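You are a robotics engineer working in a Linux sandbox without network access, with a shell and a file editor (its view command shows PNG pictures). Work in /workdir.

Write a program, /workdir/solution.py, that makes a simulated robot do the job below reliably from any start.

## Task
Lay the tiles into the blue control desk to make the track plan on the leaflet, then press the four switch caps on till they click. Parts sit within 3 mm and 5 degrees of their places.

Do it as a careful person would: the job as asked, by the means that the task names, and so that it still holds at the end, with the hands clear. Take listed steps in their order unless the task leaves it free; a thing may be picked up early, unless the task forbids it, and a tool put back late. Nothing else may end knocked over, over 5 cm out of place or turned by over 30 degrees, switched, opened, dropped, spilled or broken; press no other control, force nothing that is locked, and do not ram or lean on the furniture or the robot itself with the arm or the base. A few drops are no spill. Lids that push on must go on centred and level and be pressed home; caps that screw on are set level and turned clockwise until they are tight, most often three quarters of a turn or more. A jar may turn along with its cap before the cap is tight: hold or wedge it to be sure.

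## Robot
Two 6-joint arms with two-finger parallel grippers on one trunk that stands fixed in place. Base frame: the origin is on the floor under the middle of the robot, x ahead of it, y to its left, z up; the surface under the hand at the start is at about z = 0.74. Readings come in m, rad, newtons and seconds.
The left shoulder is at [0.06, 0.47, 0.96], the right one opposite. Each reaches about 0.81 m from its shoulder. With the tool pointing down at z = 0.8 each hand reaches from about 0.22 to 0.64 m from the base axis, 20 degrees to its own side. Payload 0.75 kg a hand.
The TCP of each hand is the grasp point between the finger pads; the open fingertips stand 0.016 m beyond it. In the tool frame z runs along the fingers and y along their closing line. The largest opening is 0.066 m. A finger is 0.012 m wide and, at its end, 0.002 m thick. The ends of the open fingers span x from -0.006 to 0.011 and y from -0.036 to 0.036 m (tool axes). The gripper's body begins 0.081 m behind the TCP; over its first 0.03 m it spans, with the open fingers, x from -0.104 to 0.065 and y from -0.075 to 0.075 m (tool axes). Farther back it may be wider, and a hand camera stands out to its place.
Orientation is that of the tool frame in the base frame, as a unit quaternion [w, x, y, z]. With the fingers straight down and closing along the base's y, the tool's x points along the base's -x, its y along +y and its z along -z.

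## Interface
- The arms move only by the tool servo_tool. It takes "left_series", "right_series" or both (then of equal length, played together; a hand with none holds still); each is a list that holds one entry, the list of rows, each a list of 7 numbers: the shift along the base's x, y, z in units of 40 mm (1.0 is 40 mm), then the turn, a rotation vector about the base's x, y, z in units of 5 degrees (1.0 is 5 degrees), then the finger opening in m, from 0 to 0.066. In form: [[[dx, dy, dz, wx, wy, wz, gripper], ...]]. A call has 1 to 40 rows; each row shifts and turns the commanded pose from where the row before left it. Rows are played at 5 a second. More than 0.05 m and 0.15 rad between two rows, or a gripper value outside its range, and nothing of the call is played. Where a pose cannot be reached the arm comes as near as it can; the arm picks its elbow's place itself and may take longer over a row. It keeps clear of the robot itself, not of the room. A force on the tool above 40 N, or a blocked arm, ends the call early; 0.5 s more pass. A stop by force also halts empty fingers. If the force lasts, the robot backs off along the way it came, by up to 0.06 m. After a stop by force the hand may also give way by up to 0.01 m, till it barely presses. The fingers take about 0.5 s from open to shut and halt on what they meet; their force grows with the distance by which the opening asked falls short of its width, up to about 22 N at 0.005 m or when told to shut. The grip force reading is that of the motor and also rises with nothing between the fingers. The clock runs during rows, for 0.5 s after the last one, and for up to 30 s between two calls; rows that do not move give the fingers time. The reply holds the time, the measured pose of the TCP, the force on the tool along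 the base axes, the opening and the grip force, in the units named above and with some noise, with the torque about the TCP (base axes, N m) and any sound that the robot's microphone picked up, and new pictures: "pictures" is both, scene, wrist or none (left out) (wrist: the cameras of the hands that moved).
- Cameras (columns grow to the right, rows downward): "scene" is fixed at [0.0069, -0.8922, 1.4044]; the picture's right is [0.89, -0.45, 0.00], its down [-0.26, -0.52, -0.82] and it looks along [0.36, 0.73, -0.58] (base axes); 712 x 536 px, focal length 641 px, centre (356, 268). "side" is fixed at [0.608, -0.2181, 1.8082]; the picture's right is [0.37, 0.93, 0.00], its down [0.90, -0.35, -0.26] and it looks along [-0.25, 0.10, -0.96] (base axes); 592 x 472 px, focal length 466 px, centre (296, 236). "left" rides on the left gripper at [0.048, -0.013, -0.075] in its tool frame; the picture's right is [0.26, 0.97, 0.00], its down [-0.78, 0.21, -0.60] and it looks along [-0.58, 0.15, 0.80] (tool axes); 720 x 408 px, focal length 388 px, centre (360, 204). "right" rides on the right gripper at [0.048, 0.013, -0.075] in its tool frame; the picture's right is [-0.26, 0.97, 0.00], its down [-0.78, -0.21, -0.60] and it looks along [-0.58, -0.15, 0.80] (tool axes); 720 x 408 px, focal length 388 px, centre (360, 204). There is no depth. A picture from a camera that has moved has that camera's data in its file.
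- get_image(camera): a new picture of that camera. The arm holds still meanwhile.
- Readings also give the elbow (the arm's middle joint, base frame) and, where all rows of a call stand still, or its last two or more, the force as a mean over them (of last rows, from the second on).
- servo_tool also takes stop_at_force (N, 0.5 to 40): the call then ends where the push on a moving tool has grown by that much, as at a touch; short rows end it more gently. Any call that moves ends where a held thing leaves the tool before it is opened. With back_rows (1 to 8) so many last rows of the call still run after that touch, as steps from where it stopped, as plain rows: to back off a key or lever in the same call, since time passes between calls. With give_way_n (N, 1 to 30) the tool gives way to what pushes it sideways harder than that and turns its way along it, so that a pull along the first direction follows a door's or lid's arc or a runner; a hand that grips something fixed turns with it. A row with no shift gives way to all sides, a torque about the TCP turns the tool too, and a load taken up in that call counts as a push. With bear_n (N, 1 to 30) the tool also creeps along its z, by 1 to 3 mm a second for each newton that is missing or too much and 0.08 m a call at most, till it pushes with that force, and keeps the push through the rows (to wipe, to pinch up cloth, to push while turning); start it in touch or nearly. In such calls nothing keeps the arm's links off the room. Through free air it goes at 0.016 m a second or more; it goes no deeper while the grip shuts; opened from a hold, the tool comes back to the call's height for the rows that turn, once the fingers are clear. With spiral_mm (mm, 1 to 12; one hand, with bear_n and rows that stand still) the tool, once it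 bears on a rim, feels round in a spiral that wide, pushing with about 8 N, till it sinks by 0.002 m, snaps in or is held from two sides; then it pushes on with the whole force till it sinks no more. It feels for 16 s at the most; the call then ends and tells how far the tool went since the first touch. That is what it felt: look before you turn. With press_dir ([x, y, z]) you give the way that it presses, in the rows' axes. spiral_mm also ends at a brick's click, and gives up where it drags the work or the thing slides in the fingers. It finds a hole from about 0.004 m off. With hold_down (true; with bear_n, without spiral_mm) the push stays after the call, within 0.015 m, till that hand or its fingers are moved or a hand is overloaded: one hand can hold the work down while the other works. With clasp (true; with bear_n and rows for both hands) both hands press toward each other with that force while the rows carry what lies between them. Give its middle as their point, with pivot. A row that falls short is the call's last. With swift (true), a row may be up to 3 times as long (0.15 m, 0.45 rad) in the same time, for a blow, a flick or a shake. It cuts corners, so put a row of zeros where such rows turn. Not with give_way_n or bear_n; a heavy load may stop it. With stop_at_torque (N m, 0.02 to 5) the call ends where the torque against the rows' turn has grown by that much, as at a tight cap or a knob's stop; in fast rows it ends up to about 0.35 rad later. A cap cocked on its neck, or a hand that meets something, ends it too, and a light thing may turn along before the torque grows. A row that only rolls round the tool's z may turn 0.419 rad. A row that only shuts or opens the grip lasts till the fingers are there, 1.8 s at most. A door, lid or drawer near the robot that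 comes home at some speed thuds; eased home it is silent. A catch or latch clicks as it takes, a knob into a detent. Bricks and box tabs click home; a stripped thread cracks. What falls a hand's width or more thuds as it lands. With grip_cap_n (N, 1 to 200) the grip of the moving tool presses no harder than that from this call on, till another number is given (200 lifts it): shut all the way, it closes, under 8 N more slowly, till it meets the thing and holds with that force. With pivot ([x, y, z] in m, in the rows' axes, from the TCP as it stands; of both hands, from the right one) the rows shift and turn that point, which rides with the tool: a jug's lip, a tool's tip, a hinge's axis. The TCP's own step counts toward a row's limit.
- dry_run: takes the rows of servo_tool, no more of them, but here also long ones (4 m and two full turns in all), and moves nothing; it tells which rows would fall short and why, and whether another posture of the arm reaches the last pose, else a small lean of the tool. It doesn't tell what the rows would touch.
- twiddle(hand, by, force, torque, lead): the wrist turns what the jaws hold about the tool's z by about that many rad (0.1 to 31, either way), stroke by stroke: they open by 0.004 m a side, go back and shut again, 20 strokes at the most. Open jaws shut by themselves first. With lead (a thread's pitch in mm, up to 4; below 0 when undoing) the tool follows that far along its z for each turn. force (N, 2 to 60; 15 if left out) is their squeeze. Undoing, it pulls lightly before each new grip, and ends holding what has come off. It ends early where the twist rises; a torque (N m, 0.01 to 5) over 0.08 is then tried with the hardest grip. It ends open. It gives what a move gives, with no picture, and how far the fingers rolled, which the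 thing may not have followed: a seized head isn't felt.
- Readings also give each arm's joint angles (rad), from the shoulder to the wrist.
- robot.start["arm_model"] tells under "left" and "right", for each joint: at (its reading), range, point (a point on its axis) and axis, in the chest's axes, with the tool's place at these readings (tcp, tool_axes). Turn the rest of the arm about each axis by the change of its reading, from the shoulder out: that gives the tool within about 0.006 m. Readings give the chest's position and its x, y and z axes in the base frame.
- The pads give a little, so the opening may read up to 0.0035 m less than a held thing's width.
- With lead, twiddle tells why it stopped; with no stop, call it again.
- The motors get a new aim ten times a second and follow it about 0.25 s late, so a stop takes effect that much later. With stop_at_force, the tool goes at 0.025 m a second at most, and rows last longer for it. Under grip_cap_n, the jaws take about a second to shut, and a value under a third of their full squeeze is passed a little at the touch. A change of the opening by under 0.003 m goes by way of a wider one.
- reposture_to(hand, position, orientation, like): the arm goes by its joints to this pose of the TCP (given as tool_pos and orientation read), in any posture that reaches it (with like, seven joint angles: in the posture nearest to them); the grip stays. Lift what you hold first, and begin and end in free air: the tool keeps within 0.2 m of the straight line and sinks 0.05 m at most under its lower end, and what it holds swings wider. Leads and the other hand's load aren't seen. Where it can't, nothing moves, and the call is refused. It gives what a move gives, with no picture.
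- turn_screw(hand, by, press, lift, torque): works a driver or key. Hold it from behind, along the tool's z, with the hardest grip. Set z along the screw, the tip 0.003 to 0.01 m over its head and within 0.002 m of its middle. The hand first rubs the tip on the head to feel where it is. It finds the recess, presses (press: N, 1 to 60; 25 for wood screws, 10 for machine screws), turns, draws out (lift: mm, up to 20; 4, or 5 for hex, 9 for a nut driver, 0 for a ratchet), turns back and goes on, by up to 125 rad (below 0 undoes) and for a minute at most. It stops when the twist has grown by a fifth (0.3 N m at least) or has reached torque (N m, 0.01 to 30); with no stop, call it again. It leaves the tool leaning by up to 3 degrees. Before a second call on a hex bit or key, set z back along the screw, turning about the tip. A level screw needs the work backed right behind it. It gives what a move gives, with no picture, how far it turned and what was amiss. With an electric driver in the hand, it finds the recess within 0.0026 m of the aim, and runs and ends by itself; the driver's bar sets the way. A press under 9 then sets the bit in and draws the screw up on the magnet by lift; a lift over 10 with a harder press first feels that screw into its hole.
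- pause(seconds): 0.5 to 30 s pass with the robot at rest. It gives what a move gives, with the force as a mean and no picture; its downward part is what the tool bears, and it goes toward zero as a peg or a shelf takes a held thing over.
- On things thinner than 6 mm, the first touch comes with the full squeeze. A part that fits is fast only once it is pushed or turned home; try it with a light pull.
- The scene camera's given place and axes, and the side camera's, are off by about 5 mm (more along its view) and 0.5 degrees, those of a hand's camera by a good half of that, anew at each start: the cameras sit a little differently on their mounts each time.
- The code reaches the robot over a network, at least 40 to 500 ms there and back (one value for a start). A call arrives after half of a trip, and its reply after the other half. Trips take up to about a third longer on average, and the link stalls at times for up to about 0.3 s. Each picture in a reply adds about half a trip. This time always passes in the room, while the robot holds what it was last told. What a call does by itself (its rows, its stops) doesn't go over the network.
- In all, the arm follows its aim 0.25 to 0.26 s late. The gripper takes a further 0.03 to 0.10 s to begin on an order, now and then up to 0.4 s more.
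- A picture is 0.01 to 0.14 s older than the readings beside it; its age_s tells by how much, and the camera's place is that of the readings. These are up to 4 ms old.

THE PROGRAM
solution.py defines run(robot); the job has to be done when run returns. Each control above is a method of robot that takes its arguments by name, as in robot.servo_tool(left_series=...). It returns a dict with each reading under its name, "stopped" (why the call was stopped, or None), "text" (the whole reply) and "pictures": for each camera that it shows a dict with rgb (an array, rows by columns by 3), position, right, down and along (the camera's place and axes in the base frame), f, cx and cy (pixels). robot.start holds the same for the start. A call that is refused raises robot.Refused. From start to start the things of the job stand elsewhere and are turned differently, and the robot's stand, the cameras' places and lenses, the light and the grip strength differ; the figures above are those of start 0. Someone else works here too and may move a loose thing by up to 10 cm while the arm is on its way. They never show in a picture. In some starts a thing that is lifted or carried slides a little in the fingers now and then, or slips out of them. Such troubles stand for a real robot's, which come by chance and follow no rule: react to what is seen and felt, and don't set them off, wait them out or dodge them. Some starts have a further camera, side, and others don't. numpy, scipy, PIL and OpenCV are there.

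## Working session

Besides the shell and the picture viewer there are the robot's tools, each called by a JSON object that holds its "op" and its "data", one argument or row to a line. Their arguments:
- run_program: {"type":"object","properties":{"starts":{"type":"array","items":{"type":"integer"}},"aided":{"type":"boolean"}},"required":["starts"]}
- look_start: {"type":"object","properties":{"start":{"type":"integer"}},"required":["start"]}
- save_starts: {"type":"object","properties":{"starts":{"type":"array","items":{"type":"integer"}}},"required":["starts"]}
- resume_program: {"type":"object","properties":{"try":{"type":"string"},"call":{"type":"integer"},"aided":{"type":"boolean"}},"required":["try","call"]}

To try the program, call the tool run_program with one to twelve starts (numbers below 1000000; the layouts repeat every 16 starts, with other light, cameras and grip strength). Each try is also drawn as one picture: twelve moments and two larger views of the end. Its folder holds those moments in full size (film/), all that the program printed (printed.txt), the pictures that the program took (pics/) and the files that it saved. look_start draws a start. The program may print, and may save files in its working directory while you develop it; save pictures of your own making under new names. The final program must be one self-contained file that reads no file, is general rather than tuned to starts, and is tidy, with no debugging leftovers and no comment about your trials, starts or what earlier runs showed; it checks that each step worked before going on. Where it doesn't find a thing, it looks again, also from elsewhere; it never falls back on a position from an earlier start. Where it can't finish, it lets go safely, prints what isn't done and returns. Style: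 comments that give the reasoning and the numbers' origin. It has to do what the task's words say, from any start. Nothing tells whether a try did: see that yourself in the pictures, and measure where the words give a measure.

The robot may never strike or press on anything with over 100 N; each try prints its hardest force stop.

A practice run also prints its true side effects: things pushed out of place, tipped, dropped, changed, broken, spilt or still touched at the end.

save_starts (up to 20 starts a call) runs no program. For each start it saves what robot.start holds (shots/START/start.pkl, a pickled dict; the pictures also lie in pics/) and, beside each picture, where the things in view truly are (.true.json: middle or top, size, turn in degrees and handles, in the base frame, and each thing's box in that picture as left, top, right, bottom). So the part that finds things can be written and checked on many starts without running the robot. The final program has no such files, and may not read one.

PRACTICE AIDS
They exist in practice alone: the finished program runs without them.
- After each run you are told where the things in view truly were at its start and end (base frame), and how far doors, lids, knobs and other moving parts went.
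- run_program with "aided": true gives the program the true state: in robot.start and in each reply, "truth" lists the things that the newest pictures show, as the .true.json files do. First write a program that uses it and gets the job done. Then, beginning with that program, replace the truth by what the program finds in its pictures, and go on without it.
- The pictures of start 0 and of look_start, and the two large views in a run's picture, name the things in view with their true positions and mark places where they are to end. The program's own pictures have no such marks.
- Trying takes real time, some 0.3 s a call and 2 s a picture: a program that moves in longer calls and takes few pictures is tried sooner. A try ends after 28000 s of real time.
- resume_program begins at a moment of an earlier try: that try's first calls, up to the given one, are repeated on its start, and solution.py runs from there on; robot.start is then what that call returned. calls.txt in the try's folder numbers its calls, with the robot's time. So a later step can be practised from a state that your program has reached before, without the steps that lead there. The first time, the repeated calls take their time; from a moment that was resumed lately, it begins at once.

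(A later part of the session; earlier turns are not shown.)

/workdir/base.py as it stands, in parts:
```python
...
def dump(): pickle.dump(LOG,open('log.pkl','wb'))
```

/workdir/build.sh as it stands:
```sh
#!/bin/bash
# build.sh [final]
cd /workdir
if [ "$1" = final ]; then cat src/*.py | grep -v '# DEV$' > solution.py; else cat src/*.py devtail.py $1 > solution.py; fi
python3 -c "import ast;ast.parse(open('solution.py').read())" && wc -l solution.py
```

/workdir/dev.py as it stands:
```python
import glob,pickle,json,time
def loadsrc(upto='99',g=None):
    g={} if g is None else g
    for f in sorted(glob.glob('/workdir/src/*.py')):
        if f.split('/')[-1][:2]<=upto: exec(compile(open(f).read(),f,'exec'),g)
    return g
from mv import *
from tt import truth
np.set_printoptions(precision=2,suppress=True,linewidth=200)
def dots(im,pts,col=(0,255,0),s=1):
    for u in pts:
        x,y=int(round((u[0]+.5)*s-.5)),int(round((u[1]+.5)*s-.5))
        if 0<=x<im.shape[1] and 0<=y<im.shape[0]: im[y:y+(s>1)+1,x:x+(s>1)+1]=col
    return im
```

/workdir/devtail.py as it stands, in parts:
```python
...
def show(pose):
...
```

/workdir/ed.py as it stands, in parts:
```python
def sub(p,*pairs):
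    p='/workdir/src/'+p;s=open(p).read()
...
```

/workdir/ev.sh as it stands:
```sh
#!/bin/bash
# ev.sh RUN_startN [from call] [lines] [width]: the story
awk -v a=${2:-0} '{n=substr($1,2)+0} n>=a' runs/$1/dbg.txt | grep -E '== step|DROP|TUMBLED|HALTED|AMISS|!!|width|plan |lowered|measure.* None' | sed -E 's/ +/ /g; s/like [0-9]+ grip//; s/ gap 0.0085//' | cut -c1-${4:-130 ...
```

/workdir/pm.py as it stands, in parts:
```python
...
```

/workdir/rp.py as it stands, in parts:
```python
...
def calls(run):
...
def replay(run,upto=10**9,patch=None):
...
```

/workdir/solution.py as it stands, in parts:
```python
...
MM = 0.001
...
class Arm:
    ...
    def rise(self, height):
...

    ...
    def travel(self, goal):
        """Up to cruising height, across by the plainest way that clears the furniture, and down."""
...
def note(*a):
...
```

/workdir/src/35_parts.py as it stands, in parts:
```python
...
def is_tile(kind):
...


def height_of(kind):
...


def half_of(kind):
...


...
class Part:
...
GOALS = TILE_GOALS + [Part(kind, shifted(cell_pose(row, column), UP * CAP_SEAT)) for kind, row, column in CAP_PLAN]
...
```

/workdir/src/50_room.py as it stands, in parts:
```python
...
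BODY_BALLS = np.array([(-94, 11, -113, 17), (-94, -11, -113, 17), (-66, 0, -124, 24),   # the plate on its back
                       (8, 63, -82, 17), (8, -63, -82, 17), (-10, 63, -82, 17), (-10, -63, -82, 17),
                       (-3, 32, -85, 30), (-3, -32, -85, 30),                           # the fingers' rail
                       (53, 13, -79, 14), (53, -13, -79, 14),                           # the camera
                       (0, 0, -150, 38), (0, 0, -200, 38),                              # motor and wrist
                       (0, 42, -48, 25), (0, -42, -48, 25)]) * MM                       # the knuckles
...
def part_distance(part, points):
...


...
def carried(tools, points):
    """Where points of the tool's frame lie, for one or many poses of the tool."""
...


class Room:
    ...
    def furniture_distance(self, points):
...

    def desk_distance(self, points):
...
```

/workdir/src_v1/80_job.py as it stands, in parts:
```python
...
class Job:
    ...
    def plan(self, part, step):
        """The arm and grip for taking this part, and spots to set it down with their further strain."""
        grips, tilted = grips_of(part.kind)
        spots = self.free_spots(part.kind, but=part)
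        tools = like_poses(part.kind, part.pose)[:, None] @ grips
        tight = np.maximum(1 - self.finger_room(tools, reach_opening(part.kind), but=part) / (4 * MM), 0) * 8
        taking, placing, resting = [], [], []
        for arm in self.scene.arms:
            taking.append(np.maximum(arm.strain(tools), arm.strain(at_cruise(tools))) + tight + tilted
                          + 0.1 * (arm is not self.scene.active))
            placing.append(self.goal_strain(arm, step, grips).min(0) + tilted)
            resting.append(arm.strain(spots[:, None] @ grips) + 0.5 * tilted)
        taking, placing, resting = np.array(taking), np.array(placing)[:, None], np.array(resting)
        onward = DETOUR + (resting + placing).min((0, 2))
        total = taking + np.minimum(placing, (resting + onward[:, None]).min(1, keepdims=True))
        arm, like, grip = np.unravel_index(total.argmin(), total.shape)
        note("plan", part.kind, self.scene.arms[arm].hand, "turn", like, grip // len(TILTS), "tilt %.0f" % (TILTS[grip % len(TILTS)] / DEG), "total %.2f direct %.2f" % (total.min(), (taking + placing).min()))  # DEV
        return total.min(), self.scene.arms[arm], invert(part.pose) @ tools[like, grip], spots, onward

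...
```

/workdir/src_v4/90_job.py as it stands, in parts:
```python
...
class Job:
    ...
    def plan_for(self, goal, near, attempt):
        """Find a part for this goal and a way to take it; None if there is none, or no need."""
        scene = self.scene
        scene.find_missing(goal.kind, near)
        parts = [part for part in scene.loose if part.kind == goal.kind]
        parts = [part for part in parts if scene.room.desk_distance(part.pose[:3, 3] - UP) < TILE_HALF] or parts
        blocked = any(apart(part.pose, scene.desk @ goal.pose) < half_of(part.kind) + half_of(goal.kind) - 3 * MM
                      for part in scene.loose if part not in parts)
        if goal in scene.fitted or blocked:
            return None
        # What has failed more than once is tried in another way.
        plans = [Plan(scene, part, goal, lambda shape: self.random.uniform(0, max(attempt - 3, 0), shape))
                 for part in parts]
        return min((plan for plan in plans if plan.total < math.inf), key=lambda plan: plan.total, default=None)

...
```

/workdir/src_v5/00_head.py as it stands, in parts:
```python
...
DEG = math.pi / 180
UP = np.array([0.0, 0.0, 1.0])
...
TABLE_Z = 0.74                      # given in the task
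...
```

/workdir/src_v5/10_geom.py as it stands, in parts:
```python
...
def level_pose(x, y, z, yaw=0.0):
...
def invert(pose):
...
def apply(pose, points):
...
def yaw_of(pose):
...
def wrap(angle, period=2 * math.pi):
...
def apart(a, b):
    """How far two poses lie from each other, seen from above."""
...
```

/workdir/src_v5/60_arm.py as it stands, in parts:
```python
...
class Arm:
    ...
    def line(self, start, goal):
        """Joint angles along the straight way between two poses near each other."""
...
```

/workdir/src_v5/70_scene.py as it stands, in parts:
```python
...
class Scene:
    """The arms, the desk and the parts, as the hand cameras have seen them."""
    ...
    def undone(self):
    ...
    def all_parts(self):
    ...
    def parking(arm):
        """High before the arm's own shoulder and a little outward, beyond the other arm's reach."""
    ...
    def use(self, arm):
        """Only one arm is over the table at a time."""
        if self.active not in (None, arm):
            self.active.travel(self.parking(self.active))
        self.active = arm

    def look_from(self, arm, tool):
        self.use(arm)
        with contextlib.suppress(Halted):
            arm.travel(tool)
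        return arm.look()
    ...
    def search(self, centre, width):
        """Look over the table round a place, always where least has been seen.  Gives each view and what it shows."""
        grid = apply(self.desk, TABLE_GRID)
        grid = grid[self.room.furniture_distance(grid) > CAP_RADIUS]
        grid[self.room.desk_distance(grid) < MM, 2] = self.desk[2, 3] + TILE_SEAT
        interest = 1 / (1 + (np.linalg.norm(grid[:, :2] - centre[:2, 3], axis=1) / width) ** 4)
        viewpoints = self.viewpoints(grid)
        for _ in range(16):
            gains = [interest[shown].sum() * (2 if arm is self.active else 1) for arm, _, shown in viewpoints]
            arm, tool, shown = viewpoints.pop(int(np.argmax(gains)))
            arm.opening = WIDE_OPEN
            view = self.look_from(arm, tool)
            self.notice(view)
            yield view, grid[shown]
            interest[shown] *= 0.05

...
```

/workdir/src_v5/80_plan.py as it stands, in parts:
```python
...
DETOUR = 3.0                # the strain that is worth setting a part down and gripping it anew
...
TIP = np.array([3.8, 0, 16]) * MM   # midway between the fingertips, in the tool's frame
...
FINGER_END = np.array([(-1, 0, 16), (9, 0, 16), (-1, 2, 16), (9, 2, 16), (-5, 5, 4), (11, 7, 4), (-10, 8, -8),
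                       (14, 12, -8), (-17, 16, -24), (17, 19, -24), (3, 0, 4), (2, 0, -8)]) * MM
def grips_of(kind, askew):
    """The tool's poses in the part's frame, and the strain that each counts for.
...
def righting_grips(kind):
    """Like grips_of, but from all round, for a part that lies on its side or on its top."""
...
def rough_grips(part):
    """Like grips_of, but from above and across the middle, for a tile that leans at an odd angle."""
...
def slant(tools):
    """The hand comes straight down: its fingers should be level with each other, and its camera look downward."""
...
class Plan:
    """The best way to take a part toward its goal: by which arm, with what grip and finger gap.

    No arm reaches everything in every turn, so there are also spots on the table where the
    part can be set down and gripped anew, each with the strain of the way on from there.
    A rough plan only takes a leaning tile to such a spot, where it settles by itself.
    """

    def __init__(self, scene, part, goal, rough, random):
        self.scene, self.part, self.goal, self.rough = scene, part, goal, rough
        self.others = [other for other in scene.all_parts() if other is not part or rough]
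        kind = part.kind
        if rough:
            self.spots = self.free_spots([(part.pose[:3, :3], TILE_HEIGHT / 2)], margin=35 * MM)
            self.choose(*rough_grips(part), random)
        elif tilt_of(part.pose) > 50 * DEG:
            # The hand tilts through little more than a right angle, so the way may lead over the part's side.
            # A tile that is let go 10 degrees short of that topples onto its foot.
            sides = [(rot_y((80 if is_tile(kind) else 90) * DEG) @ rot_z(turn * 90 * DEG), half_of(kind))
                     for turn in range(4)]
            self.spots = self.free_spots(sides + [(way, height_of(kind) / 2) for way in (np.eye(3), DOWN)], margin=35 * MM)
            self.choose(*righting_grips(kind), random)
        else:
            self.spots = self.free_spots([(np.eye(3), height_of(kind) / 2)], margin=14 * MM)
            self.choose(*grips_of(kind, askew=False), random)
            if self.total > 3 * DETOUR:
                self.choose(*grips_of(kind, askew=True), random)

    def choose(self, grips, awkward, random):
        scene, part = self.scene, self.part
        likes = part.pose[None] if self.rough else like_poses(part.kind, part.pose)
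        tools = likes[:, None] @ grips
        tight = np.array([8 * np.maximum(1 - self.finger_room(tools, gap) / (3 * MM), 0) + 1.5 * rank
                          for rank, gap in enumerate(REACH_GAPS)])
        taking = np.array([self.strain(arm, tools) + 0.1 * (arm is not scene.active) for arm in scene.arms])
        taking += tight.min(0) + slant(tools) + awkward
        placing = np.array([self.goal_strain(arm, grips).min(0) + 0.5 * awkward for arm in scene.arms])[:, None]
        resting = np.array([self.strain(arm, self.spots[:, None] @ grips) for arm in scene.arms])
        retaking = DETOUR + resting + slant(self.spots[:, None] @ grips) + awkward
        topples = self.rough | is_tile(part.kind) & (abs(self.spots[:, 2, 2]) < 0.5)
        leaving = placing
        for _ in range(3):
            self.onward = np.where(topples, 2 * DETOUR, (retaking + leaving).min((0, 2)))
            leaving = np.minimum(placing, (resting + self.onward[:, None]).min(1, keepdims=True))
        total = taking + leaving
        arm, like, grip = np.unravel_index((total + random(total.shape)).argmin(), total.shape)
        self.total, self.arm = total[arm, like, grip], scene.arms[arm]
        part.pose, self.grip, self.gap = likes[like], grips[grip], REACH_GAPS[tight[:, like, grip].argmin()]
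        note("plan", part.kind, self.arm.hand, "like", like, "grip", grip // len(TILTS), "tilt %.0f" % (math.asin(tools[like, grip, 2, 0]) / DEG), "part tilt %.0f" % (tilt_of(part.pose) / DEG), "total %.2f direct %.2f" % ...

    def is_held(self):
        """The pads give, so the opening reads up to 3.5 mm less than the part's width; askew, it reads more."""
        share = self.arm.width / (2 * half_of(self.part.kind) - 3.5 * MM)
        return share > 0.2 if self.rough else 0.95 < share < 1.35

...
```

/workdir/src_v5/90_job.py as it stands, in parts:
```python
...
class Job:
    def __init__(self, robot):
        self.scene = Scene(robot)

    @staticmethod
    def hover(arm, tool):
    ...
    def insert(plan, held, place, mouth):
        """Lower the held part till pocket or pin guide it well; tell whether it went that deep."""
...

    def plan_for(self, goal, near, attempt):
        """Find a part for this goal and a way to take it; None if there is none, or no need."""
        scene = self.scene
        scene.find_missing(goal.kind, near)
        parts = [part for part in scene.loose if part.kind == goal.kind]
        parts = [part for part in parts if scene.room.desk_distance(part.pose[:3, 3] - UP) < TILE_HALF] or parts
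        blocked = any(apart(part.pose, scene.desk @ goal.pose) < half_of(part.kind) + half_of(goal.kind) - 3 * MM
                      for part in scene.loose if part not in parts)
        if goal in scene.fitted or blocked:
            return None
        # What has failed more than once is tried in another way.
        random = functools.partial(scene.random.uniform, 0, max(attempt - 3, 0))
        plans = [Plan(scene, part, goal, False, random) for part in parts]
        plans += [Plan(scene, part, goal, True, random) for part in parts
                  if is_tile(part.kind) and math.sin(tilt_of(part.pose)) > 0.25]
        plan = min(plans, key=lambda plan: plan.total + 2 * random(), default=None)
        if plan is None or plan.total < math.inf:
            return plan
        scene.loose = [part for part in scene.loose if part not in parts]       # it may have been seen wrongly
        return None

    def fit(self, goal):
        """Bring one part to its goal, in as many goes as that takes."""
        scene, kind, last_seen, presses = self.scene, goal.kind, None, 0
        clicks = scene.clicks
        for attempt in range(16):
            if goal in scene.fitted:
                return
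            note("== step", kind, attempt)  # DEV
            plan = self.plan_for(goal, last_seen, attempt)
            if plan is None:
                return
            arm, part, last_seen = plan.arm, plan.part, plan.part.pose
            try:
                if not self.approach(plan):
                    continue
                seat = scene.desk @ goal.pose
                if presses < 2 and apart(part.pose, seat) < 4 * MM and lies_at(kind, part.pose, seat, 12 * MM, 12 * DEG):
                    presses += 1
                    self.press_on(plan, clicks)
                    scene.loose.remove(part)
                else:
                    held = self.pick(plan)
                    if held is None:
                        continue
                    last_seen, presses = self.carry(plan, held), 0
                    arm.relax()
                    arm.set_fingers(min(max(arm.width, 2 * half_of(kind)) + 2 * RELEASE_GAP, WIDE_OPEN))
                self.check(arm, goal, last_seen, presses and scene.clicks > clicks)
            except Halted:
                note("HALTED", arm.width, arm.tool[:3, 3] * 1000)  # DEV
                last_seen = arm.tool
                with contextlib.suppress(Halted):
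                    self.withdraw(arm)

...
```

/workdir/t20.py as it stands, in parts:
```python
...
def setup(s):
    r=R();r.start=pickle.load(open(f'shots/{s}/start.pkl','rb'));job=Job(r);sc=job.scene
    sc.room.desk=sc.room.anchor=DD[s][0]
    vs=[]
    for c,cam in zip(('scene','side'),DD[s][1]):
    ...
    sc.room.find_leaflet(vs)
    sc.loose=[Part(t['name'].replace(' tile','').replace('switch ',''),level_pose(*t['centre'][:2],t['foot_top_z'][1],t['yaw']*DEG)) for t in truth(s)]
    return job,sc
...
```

View /workdir/v/m.png

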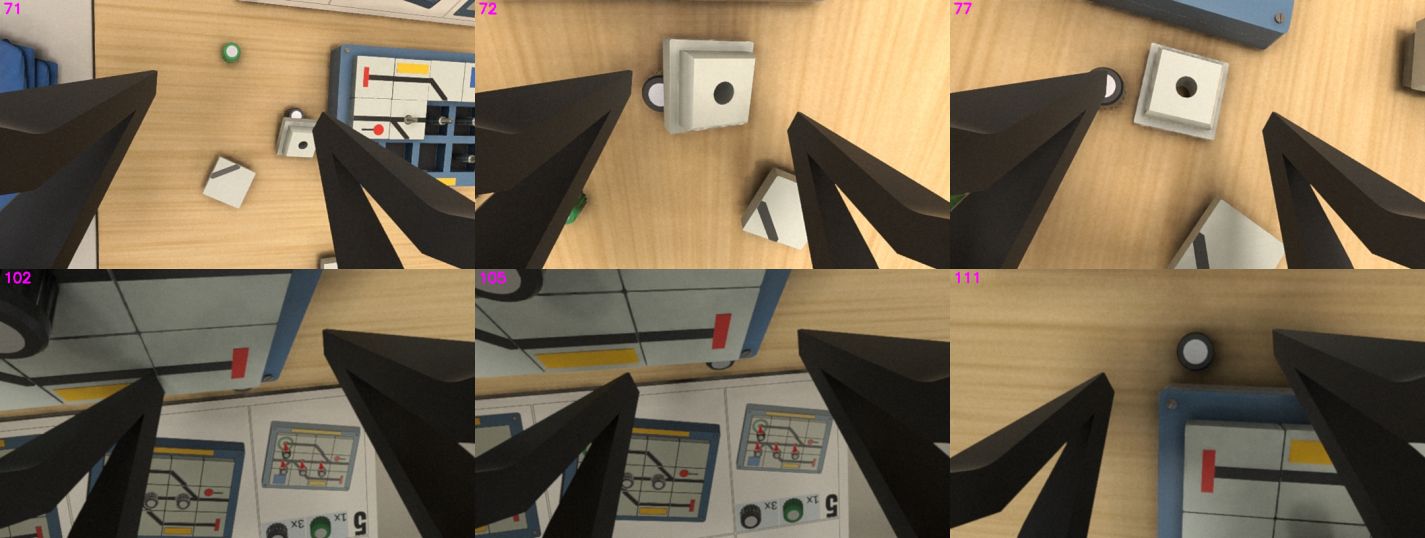

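```bash
cd /workdir && cat rp.py | head -60; awk '{n=substr($1,2)+0} (n>=496 && n<=505)||(n>=534 && n<=544)' runs/019_start47/dbg.txt | sed -E 's/ +/ /g' | cut -c1-150; ./ev.sh 019_start37 755 24 110;  ./ev.sh 019_start37 809 24 110
```

```text
"""replay(run) -> (globals of that run's solution, list of views with .tool,.p,.c; job)"""
from dev import *
import os
from pm import picfiles
def calls(run):
    f=open(glob.glob(f'/workdir/runs/{run}/log.pkl')[0],'rb');o=[]
    while True:
        try:o.append(pickle.load(f))
        except EOFError:return o
class End(BaseException): pass
class Replay:
    class Refused(Exception): pass
    def __init__(s,run,upto):
        s.C=calls(run);s.i=0;s.files=picfiles(run+'/');s.upto=upto
        s.start=s.C[0][2]
        for c,p in s.start['pictures'].items(): p['rgb']=cv2.imread(f'/workdir/runs/{run}/pics/000_{c}.png')[...,::-1].copy()
    def __getattr__(s,name):
        def call(**kw):
            s.i+=1
            if s.i>=min(len(s.C),s.upto+1): raise End()
            n,k,r,p=s.C[s.i]; assert n==name and k.keys()==kw.keys(),(s.i,n,name,k.keys(),kw.keys())
            r=dict(r); r['pictures']={c:dict(pp,rgb=cv2.imread(s.files[p-1])[...,::-1].copy()) for c,pp in r['pictures'].items()}
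            return r
        return call
def replay(run,upto=10**9,patch=None):
    g={}; exec(compile(open(f'/workdir/runs/{run}/solution.py').read(),'sol','exec'),g)
    g['_STATE']['file']='/tmp/dbg_replay.txt'; open('/tmp/dbg_replay.txt','w')
    jobs=[]; J=g['Job'].__init__
    def init(s,*a): jobs.append(s); J(s,*a)
    g['Job'].__init__=init
    if patch: patch(g)
    try: g['main'](g['Recorder'](Replay(run,upto)))
    except End: pass
    return g,jobs[0]
c496 p97 1019s arrived [ 2.6 -1.4 -4.9] [-0.8 -3.1 0.1]
c496 p97 1019s travel left [498.6 66.6 805.1] room 20
c497 p97 1024s arrived [-2.8 6.5 4.8] [ 1.1 -1.5 0.6]
c498 p98 1025s measure black cap 1.00 1.00 ok [0.044, 0.178, 0.92] [ 0.5 1. -0.4] [-0. -0.1 -0. ]
c500 p98 1028s nudge [-1.5 -1.2 -5.6] shift [-4.7 -1.8 -9.9] left [ 0.9 -1.5 1.4] slack [ -2.5 -16. 4. -3. -4. -2. ] load -1.3
c501 p98 1030s nudge [ 0.4 -0.9 -5.1] shift [ -2. 1.2 -12.8] left [ 0.9 -1. 0.4] slack [-2.5 -0.6 6.6 -3. -4. -0.1] load -0.2
c502 p98 1032s nudge [ 0.3 -0.4 -4.9] shift [ -1.7 1.3 -12.3] left [-0.1 0.2 -1.2] slack [-2.5 8.2 4.9 -3. -4. 2. ] load -0.9
c503 p98 1034s nudge [-0.1 0.2 -6.1] shift [ -0.7 2.6 -10.8] left [ 1.5 -0.9 3.7] slack [ 0.3 15.4 7. -2.6 -4. 2. ] load 0.5
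c504 p98 1035s width 18.7 [-1.9 5.4 4.5] [ 0.2 1.8 -0.5]
c505 p99 1037s measure black cap 1.00 0.81 ok [0.044, 0.178, 0.92] [-2.3 -0. 5.6] [ 0.3 -0.9 0. ]
c505 p99 1037s travel left [475.7 14.8 848. ] room 20
c534 p110 1131s notice [('black cap', [539.0, -15.0])] 2
c534 p110 1131s plan black cap right like 13 grip 0 tilt 25 part tilt 0 total 2.52 direct 2.49 gap 0.0085
c534 p110 1131s travel right [528.4 -18.2 803.9] room 20
c535 p110 1137s arrived [-3.7 -2.8 -1. ] [-1.3 -0.3 -1.3]
c536 p111 1138s measure black cap 1.00 1.00 ok [0.044, 0.186, 0.919] [0.9 0.2 0. ] [-0. 0. 0.]
c538 p111 1141s nudge [ 1.5 2.4 -5.7] shift [-0.4 4.5 -5.7] left [0.3 0.9 0.9] slack [ 2.5 15.1 -4.8 2.1 4. 2. ] load -0.2
c539 p111 1142s nudge [-0.1 0.3 -5.2] shift [ 0.5 0.9 -4.9] left [-0.9 -1.2 -1.6] slack [ 2.5 15.6 -3.6 2.6 2. 2. ] load -0.1
c540 p111 1144s nudge [-0.7 -1. -6.8] shift [ 0.6 -4.6 -9.6] left [ 0.3 -2.6 -1.6] slack [-2.5 9.6 5.9 -2.7 -4. 2. ] load -0.4
c541 p111 1146s nudge [ 0.2 -2.1 -1.6] shift [ 0.7 -1.3 1.6] left [ 1.1 -2.9 0.2] slack [-2.5 11.1 7. -3. -4. -0.6] load 2.1
c542 p111 1147s width 18.9 [ 1.1 -9.5 -2.7] [ 1.2 0.4 -0.7]
c543 p112 1149s measure black cap 1.00 1.00 ok [0.044, 0.186, 0.919] [ 0.8 -0. -2.1] [ 0. -0.1 -0. ]
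c543 p112 1149s carry black cap choice 10 24 0.00
c543 p112 1149s travel right [ 440.5 -167.2 848. ] room 20
c544 p112 1155s arrived [-2. -0.4 6.1] [-1.1 -1.8 -0.1]
c756 p151 1515s == step points 12
c756 p151 1515s plan points left  13 tilt 11 part tilt 179 total 22.08 direct inf
c763 p152 1526s == step points 13
c763 p152 1526s plan points right  10 tilt 20 part tilt 180 total 20.50 direct inf
c773 p153 1547s width 44.1 [-0.3 -1. 0.6] [-0.5 0.6 0.3]
c788 p156 1565s == step points 14
c788 p156 1565s plan points right  8 tilt -20 part tilt 180 total 15.52 direct inf
c796 p157 1580s width 44.5 [ 0.8 -0. 1.6] [-0.4 -0.2 -0.3]
c809 p160 1596s == step points 15
c809 p160 1596s plan points right  10 tilt 39 part tilt 179 total 11.27 direct inf
c818 p161 1612s width 44.1 [-1.2 1.9 -1. ] [-0.2 0.3 -0.3]
c834 p164 1637s measure points 0.27 1.00 None [0.024, 0.024, 0.563] [-0.9 -1.5 -8.8] [-9.1 -2.8 2.4]
c834 p164 1637s measure points 0.28 1.00 None [0.024, 0.024, 0.563] [-8. 3. 1.5] [ 9.3 -3. 3.2]
c834 p164 1637s == step points 0
c836 p165 1643s measure points 0.42 0.97 None [0.209, 0.217, 0.864] [ 0.5 -1.1 0.2] [ 0. 0.5 -0.1]
c836 p165 1643s AMISS points False
c838 p166 1650s TUMBLED points 1.07 [308.3 -18. 759.4] [ 1.4 1.9 -179.9]
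c838 p166 1650s plan points right  5 tilt 6 part tilt 2 total 1.39 direct 1.39
c846 p167 1672s width 44.1 [-1.5 -0.6 2. ] [-0.1 0.2 0.6]
c861 p169 1695s lowered: short 9.8 left -0.4 [-0.4 0. 9.3] [ 0.4 -0. -0.2]
c872 p173 1711s == step black cap 0
c872 p173 1711s plan black cap right  0 tilt 5 part tilt 0 total 0.01 direct 0.01
c872 p173 1711s plan black cap right  0 tilt 5 part tilt 0 total 0.01 direct 0.01
c872 p173 1711s plan black cap left  0 tilt 35 part tilt 0 total 2.22 direct 2.22
c809 p160 1596s == step points 15
c809 p160 1596s plan points right  10 tilt 39 part tilt 179 total 11.27 direct inf
c818 p161 1612s width 44.1 [-1.2 1.9 -1. ] [-0.2 0.3 -0.3]
c834 p164 1637s measure points 0.27 1.00 None [0.024, 0.024, 0.563] [-0.9 -1.5 -8.8] [-9.1 -2.8 2.4]
c834 p164 1637s measure points 0.28 1.00 None [0.024, 0.024, 0.563] [-8. 3. 1.5] [ 9.3 -3. 3.2]
c834 p164 1637s == step points 0
c836 p165 1643s measure points 0.42 0.97 None [0.209, 0.217, 0.864] [ 0.5 -1.1 0.2] [ 0. 0.5 -0.1]
c836 p165 1643s AMISS points False
c838 p166 1650s TUMBLED points 1.07 [308.3 -18. 759.4] [ 1.4 1.9 -179.9]
c838 p166 1650s plan points right  5 tilt 6 part tilt 2 total 1.39 direct 1.39
c846 p167 1672s width 44.1 [-1.5 -0.6 2. ] [-0.1 0.2 0.6]
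c861 p169 1695s lowered: short 9.8 left -0.4 [-0.4 0. 9.3] [ 0.4 -0. -0.2]
c872 p173 1711s == step black cap 0
c872 p173 1711s plan black cap right  0 tilt 5 part tilt 0 total 0.01 direct 0.01
c872 p173 1711s plan black cap right  0 tilt 5 part tilt 0 total 0.01 direct 0.01
c872 p173 1711s plan black cap left  0 tilt 35 part tilt 0 total 2.22 direct 2.22
c880 p174 1722s width 18.7 [ 1. -0.9 1. ] [ 0.2 -0.7 0.4]
c890 p176 1736s lowered: short 2.5 left 1.1 [ 0.4 -0.2 3.6] [-0.7 0.3 0.1]
c895 p177 1742s == step black cap 1
c895 p177 1742s plan black cap right  0 tilt 5 part tilt 0 total 0.01 direct 0.01
c904 p178 1753s !! None ['heard: snap']
c909 p179 1758s == step black cap 0
c909 p179 1758s plan black cap right  0 tilt 5 part tilt 0 total 0.01 direct 0.01
c909 p179 1758s plan black cap left  0 tilt 15 part tilt 0 total 3.27 direct 4.09
```

```bash
cd /workdir && export OMP_NUM_THREADS=1 && cat > /tmp/q.py <<'EOF'
import sys; sys.path.insert(0,'/workdir')
from rp import *
g,job=replay('019_start37',345)
globals().update({k:v for k,v in g.items() if not k.startswith('__')})
sc=job.scene; arm=sc.active; tool=arm.tool
print(show(tool), apply(tool,TIP)*1000)
for p in sc.loose: print(p.kind, show(p.pose))
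C=calls('019_start37')
for t in C[341][2]['truth']: print(t['name'],t.get('centre'),t.get('foot_top_z'))
b=carried(tool,BODY_BALLS[:,:3])
print(np.c_[b*1000,(b[:,2]-.74-BODY_BALLS[:,3])*1000,(sc.room.desk_distance(b)-BODY_BALLS[:,3])*1000,(np.min([part_distance(p,b) for p in sc.all_parts()],0)-BODY_BALLS[:,3])*1000,(sc.room.furniture_distance(b)-BODY_BALLS[:,3])*1000])
one=FINGER_END+(0,.031,0); f=carried(tool,np.vstack([one,one*(1,-1,1)]))
print(np.c_[f*1000,sc.room.desk_distance(f)*1000,np.array([part_distance(p,f) for p in sc.loose]).T*1000])
print(show(sc.desk))
EOF
python3 /tmp/q.py
```

```text
[452.6  49.4 768.7] [ 102.3 -103.3   40.4] [452.7  35.8 759.4]
straight [283.9 -19.7 763.4] [ 0.3  0.4 94.2]
black cap [ 329.9 -246.   756.6] [-0.1  0.1 -0. ]
black cap [ 423.9 -440.4  756.8] [ 0.1 -0.1 -0. ]
blank [ 678.  -438.4  765.4] [-0.1 -0.5 15.7]
turntable [ 558.6 -289.1  765.4] [ 0.1 -0.  15.7]
mirrored points [ 336.8 -180.   763.8] [ -0.1  -0.4 -62.4]
curve [408.8 124.6 763.6] [  -0.     0.1 -114. ]
green cap [554.5 125.2 757.2] [ 0.  -0.3 -0. ]
points [450.4  41.  741. ] [   0.2 -179.6    1.9]
buffer stop tile [0.531, -0.036, 0.765] [0.754, 0.776]
platform tile [0.531, -0.082, 0.765] [0.754, 0.776]
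curve tile [0.531, -0.128, 0.765] [0.754, 0.776]
engine shed tile [0.531, -0.174, 0.765] [0.754, 0.776]
signal tile [0.485, -0.036, 0.765] [0.754, 0.776]
points tile [0.485, -0.082, 0.765] [0.754, 0.776]
points tile [0.449, 0.041, 0.751] [0.74, 0.762]
mirrored points tile [0.335, -0.181, 0.751] [0.74, 0.762]
blank tile [0.676, -0.44, 0.751] [0.74, 0.762]
curve tile [0.409, 0.123, 0.751] [0.74, 0.762]
straight tile [0.285, -0.021, 0.751] [0.74, 0.762]
turntable tile [0.557, -0.291, 0.751] [0.74, 0.762]
black switch cap [0.49, 0.049, 0.748] [0.74, 0.756]
black switch cap [0.329, -0.247, 0.748] [0.74, 0.756]
black switch cap [0.42, -0.443, 0.748] [0.74, 0.756]
green switch cap [0.554, 0.123, 0.748] [0.74, 0.756]
[[442.  195.  788.9  31.9 177.   43.8  84.2]
 [464.  194.9 789.2  32.2 176.9  52.1  84.4]
 [452.5 181.6 816.   52.  161.8  46.7  91.4]
 [388.9  98.9 833.8  76.8 101.3  53.8 182.8]
 [514.9  98.3 835.6  78.6 100.7  68.5 118.6]
 [389.1 112.2 821.7  64.7 106.6  41.1 168. ]
 [515.1 111.6 823.5  66.5 105.8  55.6 112.5]
 [420.  108.9 829.1  59.1  93.2  35.5 159.2]
 [484.  108.6 830.   60.   93.3  51.7 129.7]
 [438.4  63.3 862.6 108.6  98.9  85.9 201. ]
 [464.4  63.2 863.  109.   99.2  86.5 178.7]
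 [451.5 150.3 879.7 101.7 147.7  79.7 127.2]
 [451.1 183.9 916.7 138.7 197.  122.7 122.3]
 [410.3  81.8 803.6  38.6  62.4  18.1 185.1]
 [494.3  81.5 804.8  39.8  62.5  25.5 112.9]]
[[421.8  39.5 755.7  37.4 122.2 287.4 469.9 515.7 331.5 203.6  55.4 144.2   6.3]
 [421.6  32.1 762.4  30.  120.1 280.3 462.5 509.1 324.5 196.7  62.8 148.4   6.5]
 [419.8  39.5 755.7  37.4 120.3 286.8 469.9 516.6 332.1 202.9  55.4 145.9   8.3]
 [419.6  32.1 762.4  30.  118.2 279.7 462.5 510.  325.2 196.   62.8 150.1   8.5]
 [416.7  50.5 761.8  48.4 121.1 296.7 481.  527.8 343.6 212.2  44.5 143.3  11.3]
 [414.5  38.7 772.6  36.9 115.4 285.1 469.4 518.3 333.3 200.5  57.1 151.6  16.5]
 [413.7  62.3 767.3  60.2 123.5 307.5 492.8 539.7 355.7 222.4  33.4 141.4  15. ]
 [409.4  44.6 783.4  45.3 113.9 290.3 475.7 526.1 341.  205.1  55.1 154.7  27.6]
 [405.7  78.3 774.3  76.5 125.6 321.6 509.1 557.7 373.5 235.8  23.6 144.7  29. ]
 [402.2  53.1 797.2  59.  114.2 298.5 485.4 537.7 352.5 213.   56.5 160.3  42.9]
 [421.6  44.6 767.3  42.5 123.7 292.4 475.1 520.3 336.4 208.3  50.4 142.1   7.7]
 [421.5  53.4 775.5  51.9 127.3 301.3 484.2 528.4 344.9 216.8  43.2 138.8  14.1]
 [483.8  39.2 756.6  37.  182.4 310.5 472.2 491.1 313.8 233.6  84.5  97.3  10.7]
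 [483.6  31.8 763.3  29.6 181.  304.  464.9 484.2 306.7 227.6  89.5 103.4  10.5]
 [485.7  39.2 756.6  36.9 184.4 311.4 472.4 490.5 313.3 234.8  86.   96.1  12.7]
 [485.6  31.8 763.3  29.5 183.  304.9 465.1 483.5 306.2 228.8  90.9 102.3  12.5]
 [488.7  50.2 762.9  47.9 189.6 322.6 483.8 499.9 323.1 245.4  81.8  85.8  15.7]
 [490.5  38.4 773.6  36.6 189.2 313.4 472.5 488.1 311.3 237.2  90.8  95.3  20.4]
 [491.7  62.  768.4  59.7 195.7 334.6 495.9 510.1 333.7 256.8  78.9  75.8  19.6]
 [495.4  44.2 784.6  45.3 195.9 321.7 479.4 492.4 316.2 245.4  93.1  90.6  31.2]
 [499.7  77.9 775.7  76.  208.7 352.7 512.9 523.  347.5 274.6  80.4  61.2  32.8]
 [502.2  52.7 798.6  59.2 206.4 333.8 489.7 499.2 323.9 257.8  98.7  86.1  46.3]
 [483.6  44.3 768.2  42.1 183.4 315.2 477.4 496.  318.8 237.7  81.2  94.1  11.8]
 [483.5  53.1 776.4  51.6 185.8 323.4 486.5 504.4 327.5 245.2  76.9  89.1  17.3]]
[ 488.  -103.7  767.7] [ -0.2   0.1 -89.9]
```

```bash
cd /workdir && grep -h -B4 -A4 "out of reach" runs/019_start3[27]/dbg.txt | sed -E 's/ +/ /g' | cut -c1-150; grep -c "out of reach" runs/01[2-8]*/dbg.txt | grep -v ":0"; grep -h "out of reach" runs/01[2-8]*/dbg.txt | sed -E 's/.*\(row [0-9]+: //; s/;.*//' | sort | uniq -c
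```

```text
c645 p128 1160s arrived [ 3.6 1.8 -2.9] [ 0.6 -2.2 0.6]
c645 p128 1160s travel left [424.5 16.4 801.4] room 20
c646 p128 1164s arrived [-8.8 9.7 5.1] [-0. -3.2 0. ]
c647 p129 1165s measure green cap 0.85 1.00 ok [0.032, 0.165, 0.966] [-0.3 2.2 -0.1] [ -1.4 -0.3 161.1]
c648 p129 1170s !! None ['left hand out of reach, approached as far as the arm can: row 19 (row 19: joint 2 at its end (1 is at the shoulder); short b
c648 p129 1170s HALTED 0.037 [420.9 -11. 792.7]
c651 p129 1174s == step green cap 2
c651 p129 1174s plan green cap left like 14 grip 1 tilt 39 part tilt 179 total 11.28 direct inf gap 0.0085
c651 p129 1174s travel left [427. 15.1 801.6] room 20
--
c485 p99 939s plan curve left like 0 grip 8 tilt 40 part tilt 180 total 9.13 direct inf gap 0.0085
c485 p99 939s travel left [349.6 121.9 802.8] room 20
c486 p99 954s arrived [-5.2 -3.3 -4.4] [-0.5 -0.6 -0.4]
c487 p100 955s measure curve 1.00 1.00 ok [0.271, 0.275, 0.862] [-1.2 1. 2.1] [-0.3 -0.7 -0.2]
c488 p100 958s !! None ["left hand out of reach, approached as far as the arm can: row 8 (row 8: the arm would meet the robot's body; short by 0.003 m
c488 p100 958s HALTED 0.062 [341.9 122.8 779.6]
c491 p100 962s == step curve 2
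c491 p100 962s plan curve left like 0 grip 8 tilt 39 part tilt 179 total 9.24 direct inf gap 0.0085
c491 p100 962s travel left [348.7 121.3 800.8] room 20
runs/013_start0/dbg.txt:1
runs/016_start21/dbg.txt:3
runs/016_start25/dbg.txt:1
runs/018_start1019/dbg.txt:1
      4 joint 2 at its end (1 is at the shoulder)
      2 the arm would meet the robot's body
```

```bash
cd /workdir && export OMP_NUM_THREADS=1 OPENBLAS_NUM_THREADS=1 && cat > t60.py <<'EOF'
from t20 import *
im=np.full((700,1100,3),255,np.uint8)
def px(p): return int(550+p[0]*1000),int(400-p[1]*1000)
rows=[]
for s in range(16):
    job,sc=setup(s); e=sc.room.easel
    cv2.line(im,px(apply(e,(-.21,0,0))),px(apply(e,(.21,0,0))),(200,200,200),1)
    for a in sc.arms: cv2.circle(im,px(apply(invert(sc.desk),a.chain.shoulder)*[1,.6,1]),3,(0,0,0),-1)
    for p in sc.loose:
        l=apply(invert(sc.desk),p.pose[:3,3]); d=sc.room.furniture_distance(np.r_[p.pose[:2,3],.74][None])[0]
        reach=min(np.linalg.norm((p.pose[:3,3]-a.chain.shoulder)[:2]) for a in sc.arms)
        rows.append((s,p.kind,*np.round(l[:2]*1000),round(d*1000),round(reach*1000),round(sc.room.desk_distance(p.pose[:3,3]-UP)*1000),round(p.pose[0,3]*1000)))
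        cv2.circle(im,px(l),6 if is_tile(p.kind) else 3,(255,0,0) if is_tile(p.kind) else (0,0,255),1)
cv2.rectangle(im,px((-.106,-.083)),px((.106,.083)),(0,0,0),1); cv2.line(im,px((.415,.154)),px((.55,.154)),(0,0,0),1); cv2.line(im,px((-.55,.273)),px((0,.273)),(0,160,0),1)
cv2.imwrite('v/m.png',im)
for k in (4,6,7): print(k,[(r[0],r[1][:5],int(r[k])) for r in sorted(rows,key=lambda r:r[k])[:12]])
print([(r[0],r[1][:5],r[5]) for r in sorted(rows,key=lambda r:-r[5])[:12]])
EOF
python3 t60.py
```

```text
4 [(9, 'black', 23), (10, 'black', 31), (15, 'black', 32), (6, 'black', 34), (12, 'green', 35), (9, 'black', 36), (11, 'black', 36), (11, 'black', 38), (1, 'black', 39), (1, 'strai', 40), (2, 'green', 40), (14, 'black', 40)]
6 [(2, 'green', 29), (14, 'black', 33), (12, 'green', 34), (9, 'black', 35), (11, 'black', 35), (6, 'black', 36), (6, 'green', 39), (1, 'green', 40), (0, 'black', 43), (5, 'black', 44), (4, 'signa', 45), (10, 'strai', 45)]
7 [(9, 'black', 198), (1, 'strai', 215), (4, 'blank', 217), (13, 'mirro', 223), (9, 'signa', 233), (13, 'signa', 233), (7, 'green', 234), (4, 'mirro', 235), (15, 'mirro', 237), (12, 'signa', 239), (7, 'strai', 242), (9, 'buffe', 245)]
[(15, 'green', 695), (6, 'black', 691), (6, 'black', 686), (12, 'green', 665), (4, 'platf', 663), (11, 'black', 660), (0, 'engin', 658), (8, 'blank', 656), (10, 'engin', 655), (8, 'black', 649), (7, 'engin', 647), (8, 'platf', 647)]
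```

View /workdir/v/m.png

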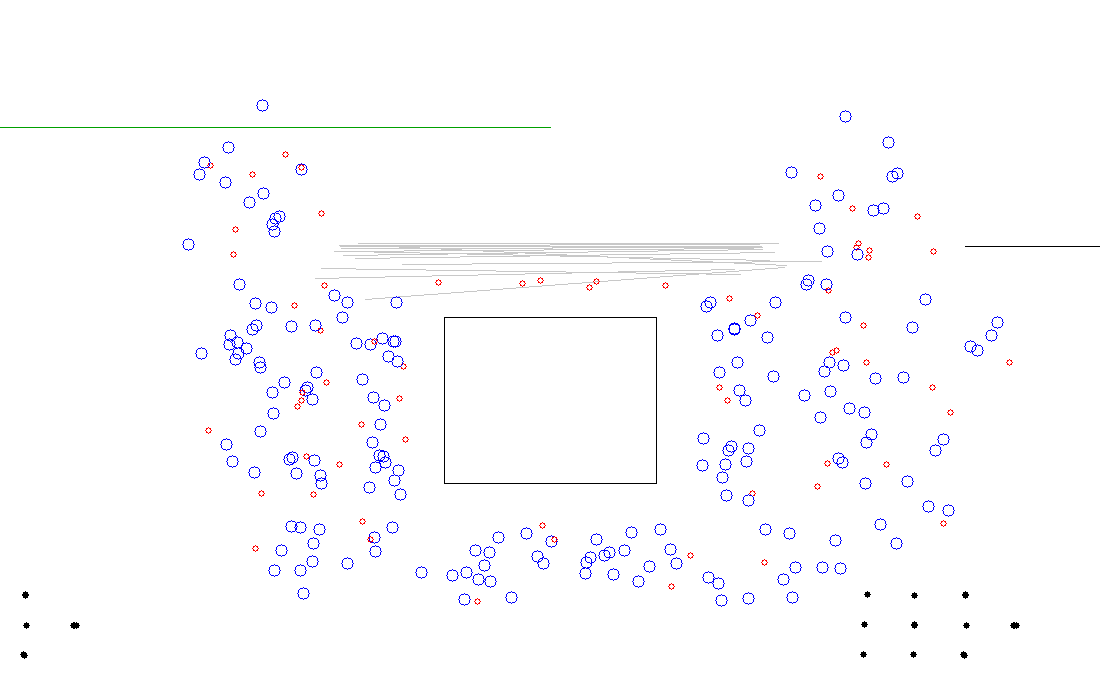

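```bash
cd /workdir && export OMP_NUM_THREADS=1 OPENBLAS_NUM_THREADS=1 && ./build.sh && cat > t61.py <<'EOF'
from t20 import *
rnd=np.random.default_rng(int(sys.argv[1]))
S=[setup(s) for s in range(16)]
P=[(p.kind,apply(invert(sc.desk),p.pose[:3,3])) for _,sc in S for p in sc.loose]
n=0; t0=time.time(); bad=[]; hard=0
while time.time()-t0<float(sys.argv[2]):
    s=rnd.integers(16); job,sc=S[s]; kind,l=P[rnd.integers(len(P))]
    pos=apply(sc.desk,l+np.r_[rnd.normal(size=2)*.012,0]); pos[2]=TABLE_Z+height_of(kind)
    d=sc.room.furniture_distance(np.r_[pos[:2],.74][None])[0]; reach=min(np.linalg.norm((pos-a.chain.shoulder)[:2]) for a in sc.arms)
    if d<half_of(kind)*1.2+.018 or reach>.70 or sc.room.desk_distance(pos-UP)<half_of(kind)*1.2+.018: continue
    n+=1
    if d>.11 and reach<.62: continue
    hard+=1
    keep=sc.loose; part=Part(kind,level_pose(*pos,rnd.uniform(0,7)))
    goal=next(g for g in GOALS if g.kind==kind); sc.fitted=GOALS[:GOALS.index(goal)]
    sc.loose=[p for p in keep if apart(p.pose,part.pose)>.07 and any(g.kind==p.kind for g in sc.undone())]+[part]
    plan=Plan(sc,part,goal,False,np.zeros); sc.loose=keep
    if plan.total>9:
        print(s,kind,np.round(apply(invert(sc.desk),pos)[:2]*1000),np.round(pos[:2],2),'yaw %.0f d %.0f reach %.0f total %.1f'%(wrap(yaw_of(part.pose)/DEG,90),d*1000,reach*1000,plan.total),flush=True)
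        bad.append((s,kind,part.pose,plan.total))
print('n',n,'hard',hard,'infeasible',sum(not np.isfinite(b[3]) for b in bad)); pickle.dump(bad,open(f'v/bad{sys.argv[1]}.pkl','wb'))
EOF
(timeout 570 python3 t61.py 0 480 > /tmp/a.txt 2>&1 & timeout 570 python3 t61.py 1 480 > /tmp/b.txt 2>&1; wait); cut -c1-150 /tmp/a.txt /tmp/b.txt | tail -70
```

```text
2087 solution.py
1 platform [-287.  279.] [0.66 0.18] yaw 13 d 76 reach 669 total 9.0
6 points [-321.  227.] [0.71 0.26] yaw 25 d 111 reach 684 total 9.1
1 engine shed [-268.  228.] [0.61 0.16] yaw -4 d 70 reach 633 total 10.2
5 curve [-283.  200.] [0.68 0.18] yaw 13 d 55 reach 690 total 9.1
n 1299 hard 685 infeasible 0
8 blank [337. 249.] [ 0.73 -0.49] yaw 24 d 78 reach 674 total 9.0
7 blank [354. 259.] [ 0.69 -0.36] yaw 9 d 61 reach 644 total 10.3
n 1431 hard 734 infeasible 0
```

```bash
cd /workdir && export OMP_NUM_THREADS=1 OPENBLAS_NUM_THREADS=1 && python3 - <<'EOF'
from ed import sub
sub('80_plan.py',("""    A rough plan only takes a leaning tile to such a spot, where it settles by itself.
    \"\"\"

    def __init__(self, scene, part, goal, rough, random):
        self.scene, self.part, self.goal, self.rough = scene, part, goal, rough
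""","""    A rough plan only takes a leaning tile to such a spot, where it settles by itself.
    tried lists the tool's poses in the goes that this goal has already taken.
    \"\"\"

    def __init__(self, scene, part, goal, rough, tried):
        self.scene, self.part, self.goal, self.rough, self.tried = scene, part, goal, rough, tried
"""),("self.choose(*rough_grips(part), random)","self.choose(*rough_grips(part))"),
("self.choose(*righting_grips(kind), random)","self.choose(*righting_grips(kind))"),
("self.choose(*grips_of(kind, askew=False), random)","self.choose(*grips_of(kind, askew=False))"),
("self.choose(*grips_of(kind, askew=True), random)","self.choose(*grips_of(kind, askew=True))"),
("def choose(self, grips, awkward, random):","def choose(self, grips, awkward):"),
("""        taking += tight.min(0) + slant(tools) + awkward
""","""        taking += tight.min(0) + slant(tools) + awkward + self.staleness(tools)
"""),
("np.unravel_index((total + random(total.shape)).argmin(), total.shape)","np.unravel_index(total.argmin(), total.shape)"),
("""    def is_held(self):
""","""    def staleness(self, tools):
        \"\"\"A pose that has been tried twice, to within 30 degrees or 35 mm, gives way to others.\"\"\"
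        goes = sum(np.linalg.norm((tools - old) * (1, 1, 1, 20), axis=(-2, -1)) < 0.72 for old in self.tried)
        return DETOUR * np.maximum(goes - 1, 0)

    def is_held(self):
"""))
sub('90_job.py',("""        self.scene = Scene(robot)
""","""        self.scene = Scene(robot)
        self.tried = {goal: [] for goal in GOALS}
"""),("def plan_for(self, goal, near, attempt):","def plan_for(self, goal, near):"),
("""        # What has failed more than once is tried in another way.
        random = functools.partial(scene.random.uniform, 0, max(attempt - 3, 0))
        plans = [Plan(scene, part, goal, False, random) for part in parts]
        plans += [Plan(scene, part, goal, True, random) for part in parts
""","""        plans = [Plan(scene, part, goal, False, self.tried[goal]) for part in parts]
        plans += [Plan(scene, part, goal, True, self.tried[goal]) for part in parts
"""),("key=lambda plan: plan.total + 2 * random(), default=None","key=lambda plan: plan.total, default=None"),
("self.plan_for(goal, last_seen, attempt)","self.plan_for(goal, last_seen)"),
("        for attempt in range(16):\n","        for _ in range(16):\n"),
("""note("== step", kind, attempt)""","""note("== step", kind, _)"""),
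("""            arm, part, last_seen = plan.arm, plan.part, plan.part.pose
""","""            arm, part, last_seen = plan.arm, plan.part, plan.part.pose
            self.tried[goal].append(part.pose @ plan.grip)
"""),
("""                    if held is None:
                        continue
                    last_seen, presses""","""                    if held is None:
                        next(scene.search(last_seen, 0.08))     # something unseen may lie in the fingers' way
                        continue
                    last_seen, presses"""))
sub('70_scene.py',("""        if self.active not in (None, arm):
            self.active.travel(self.parking(self.active))
        self.active = arm
""","""        if self.active not in (None, arm):
            try:
                self.active.travel(self.parking(self.active))
            except Halted:
                self.active.rise(50 * MM)
                self.active.travel(self.parking(self.active))
        self.active = arm
"""))
EOF
sed -i 's/np\.zeros)/[])/' t20.py t56.py t59.py t61.py; ./build.sh; python3 t20.py 0; awk 'length>120{print FILENAME": "FNR": "length}' src/*.py | head -40; grep -c "" solution.py
```

```text
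2098 solution.py
0 easel [ 15.   144.71] 0.2 3.2 0.2 4.2 0.2 2.4 2.5 1.6 0.2 1.8 4.5 1.5 0.1 0.1 0.1 1.8 10s
src/60_arm.py: 213: 179
src/70_scene.py: 146: 160
src/70_scene.py: 199: 134
src/70_scene.py: 214: 179
src/70_scene.py: 234: 121
src/70_scene.py: 259: 123
src/70_scene.py: 288: 190
src/70_scene.py: 321: 123
src/70_scene.py: 409: 122
src/80_plan.py: 88: 123
src/80_plan.py: 116: 284
src/80_plan.py: 141: 121
src/80_plan.py: 176: 121
src/90_job.py: 108: 122
src/90_job.py: 122: 125
src/90_job.py: 213: 121
2098
```

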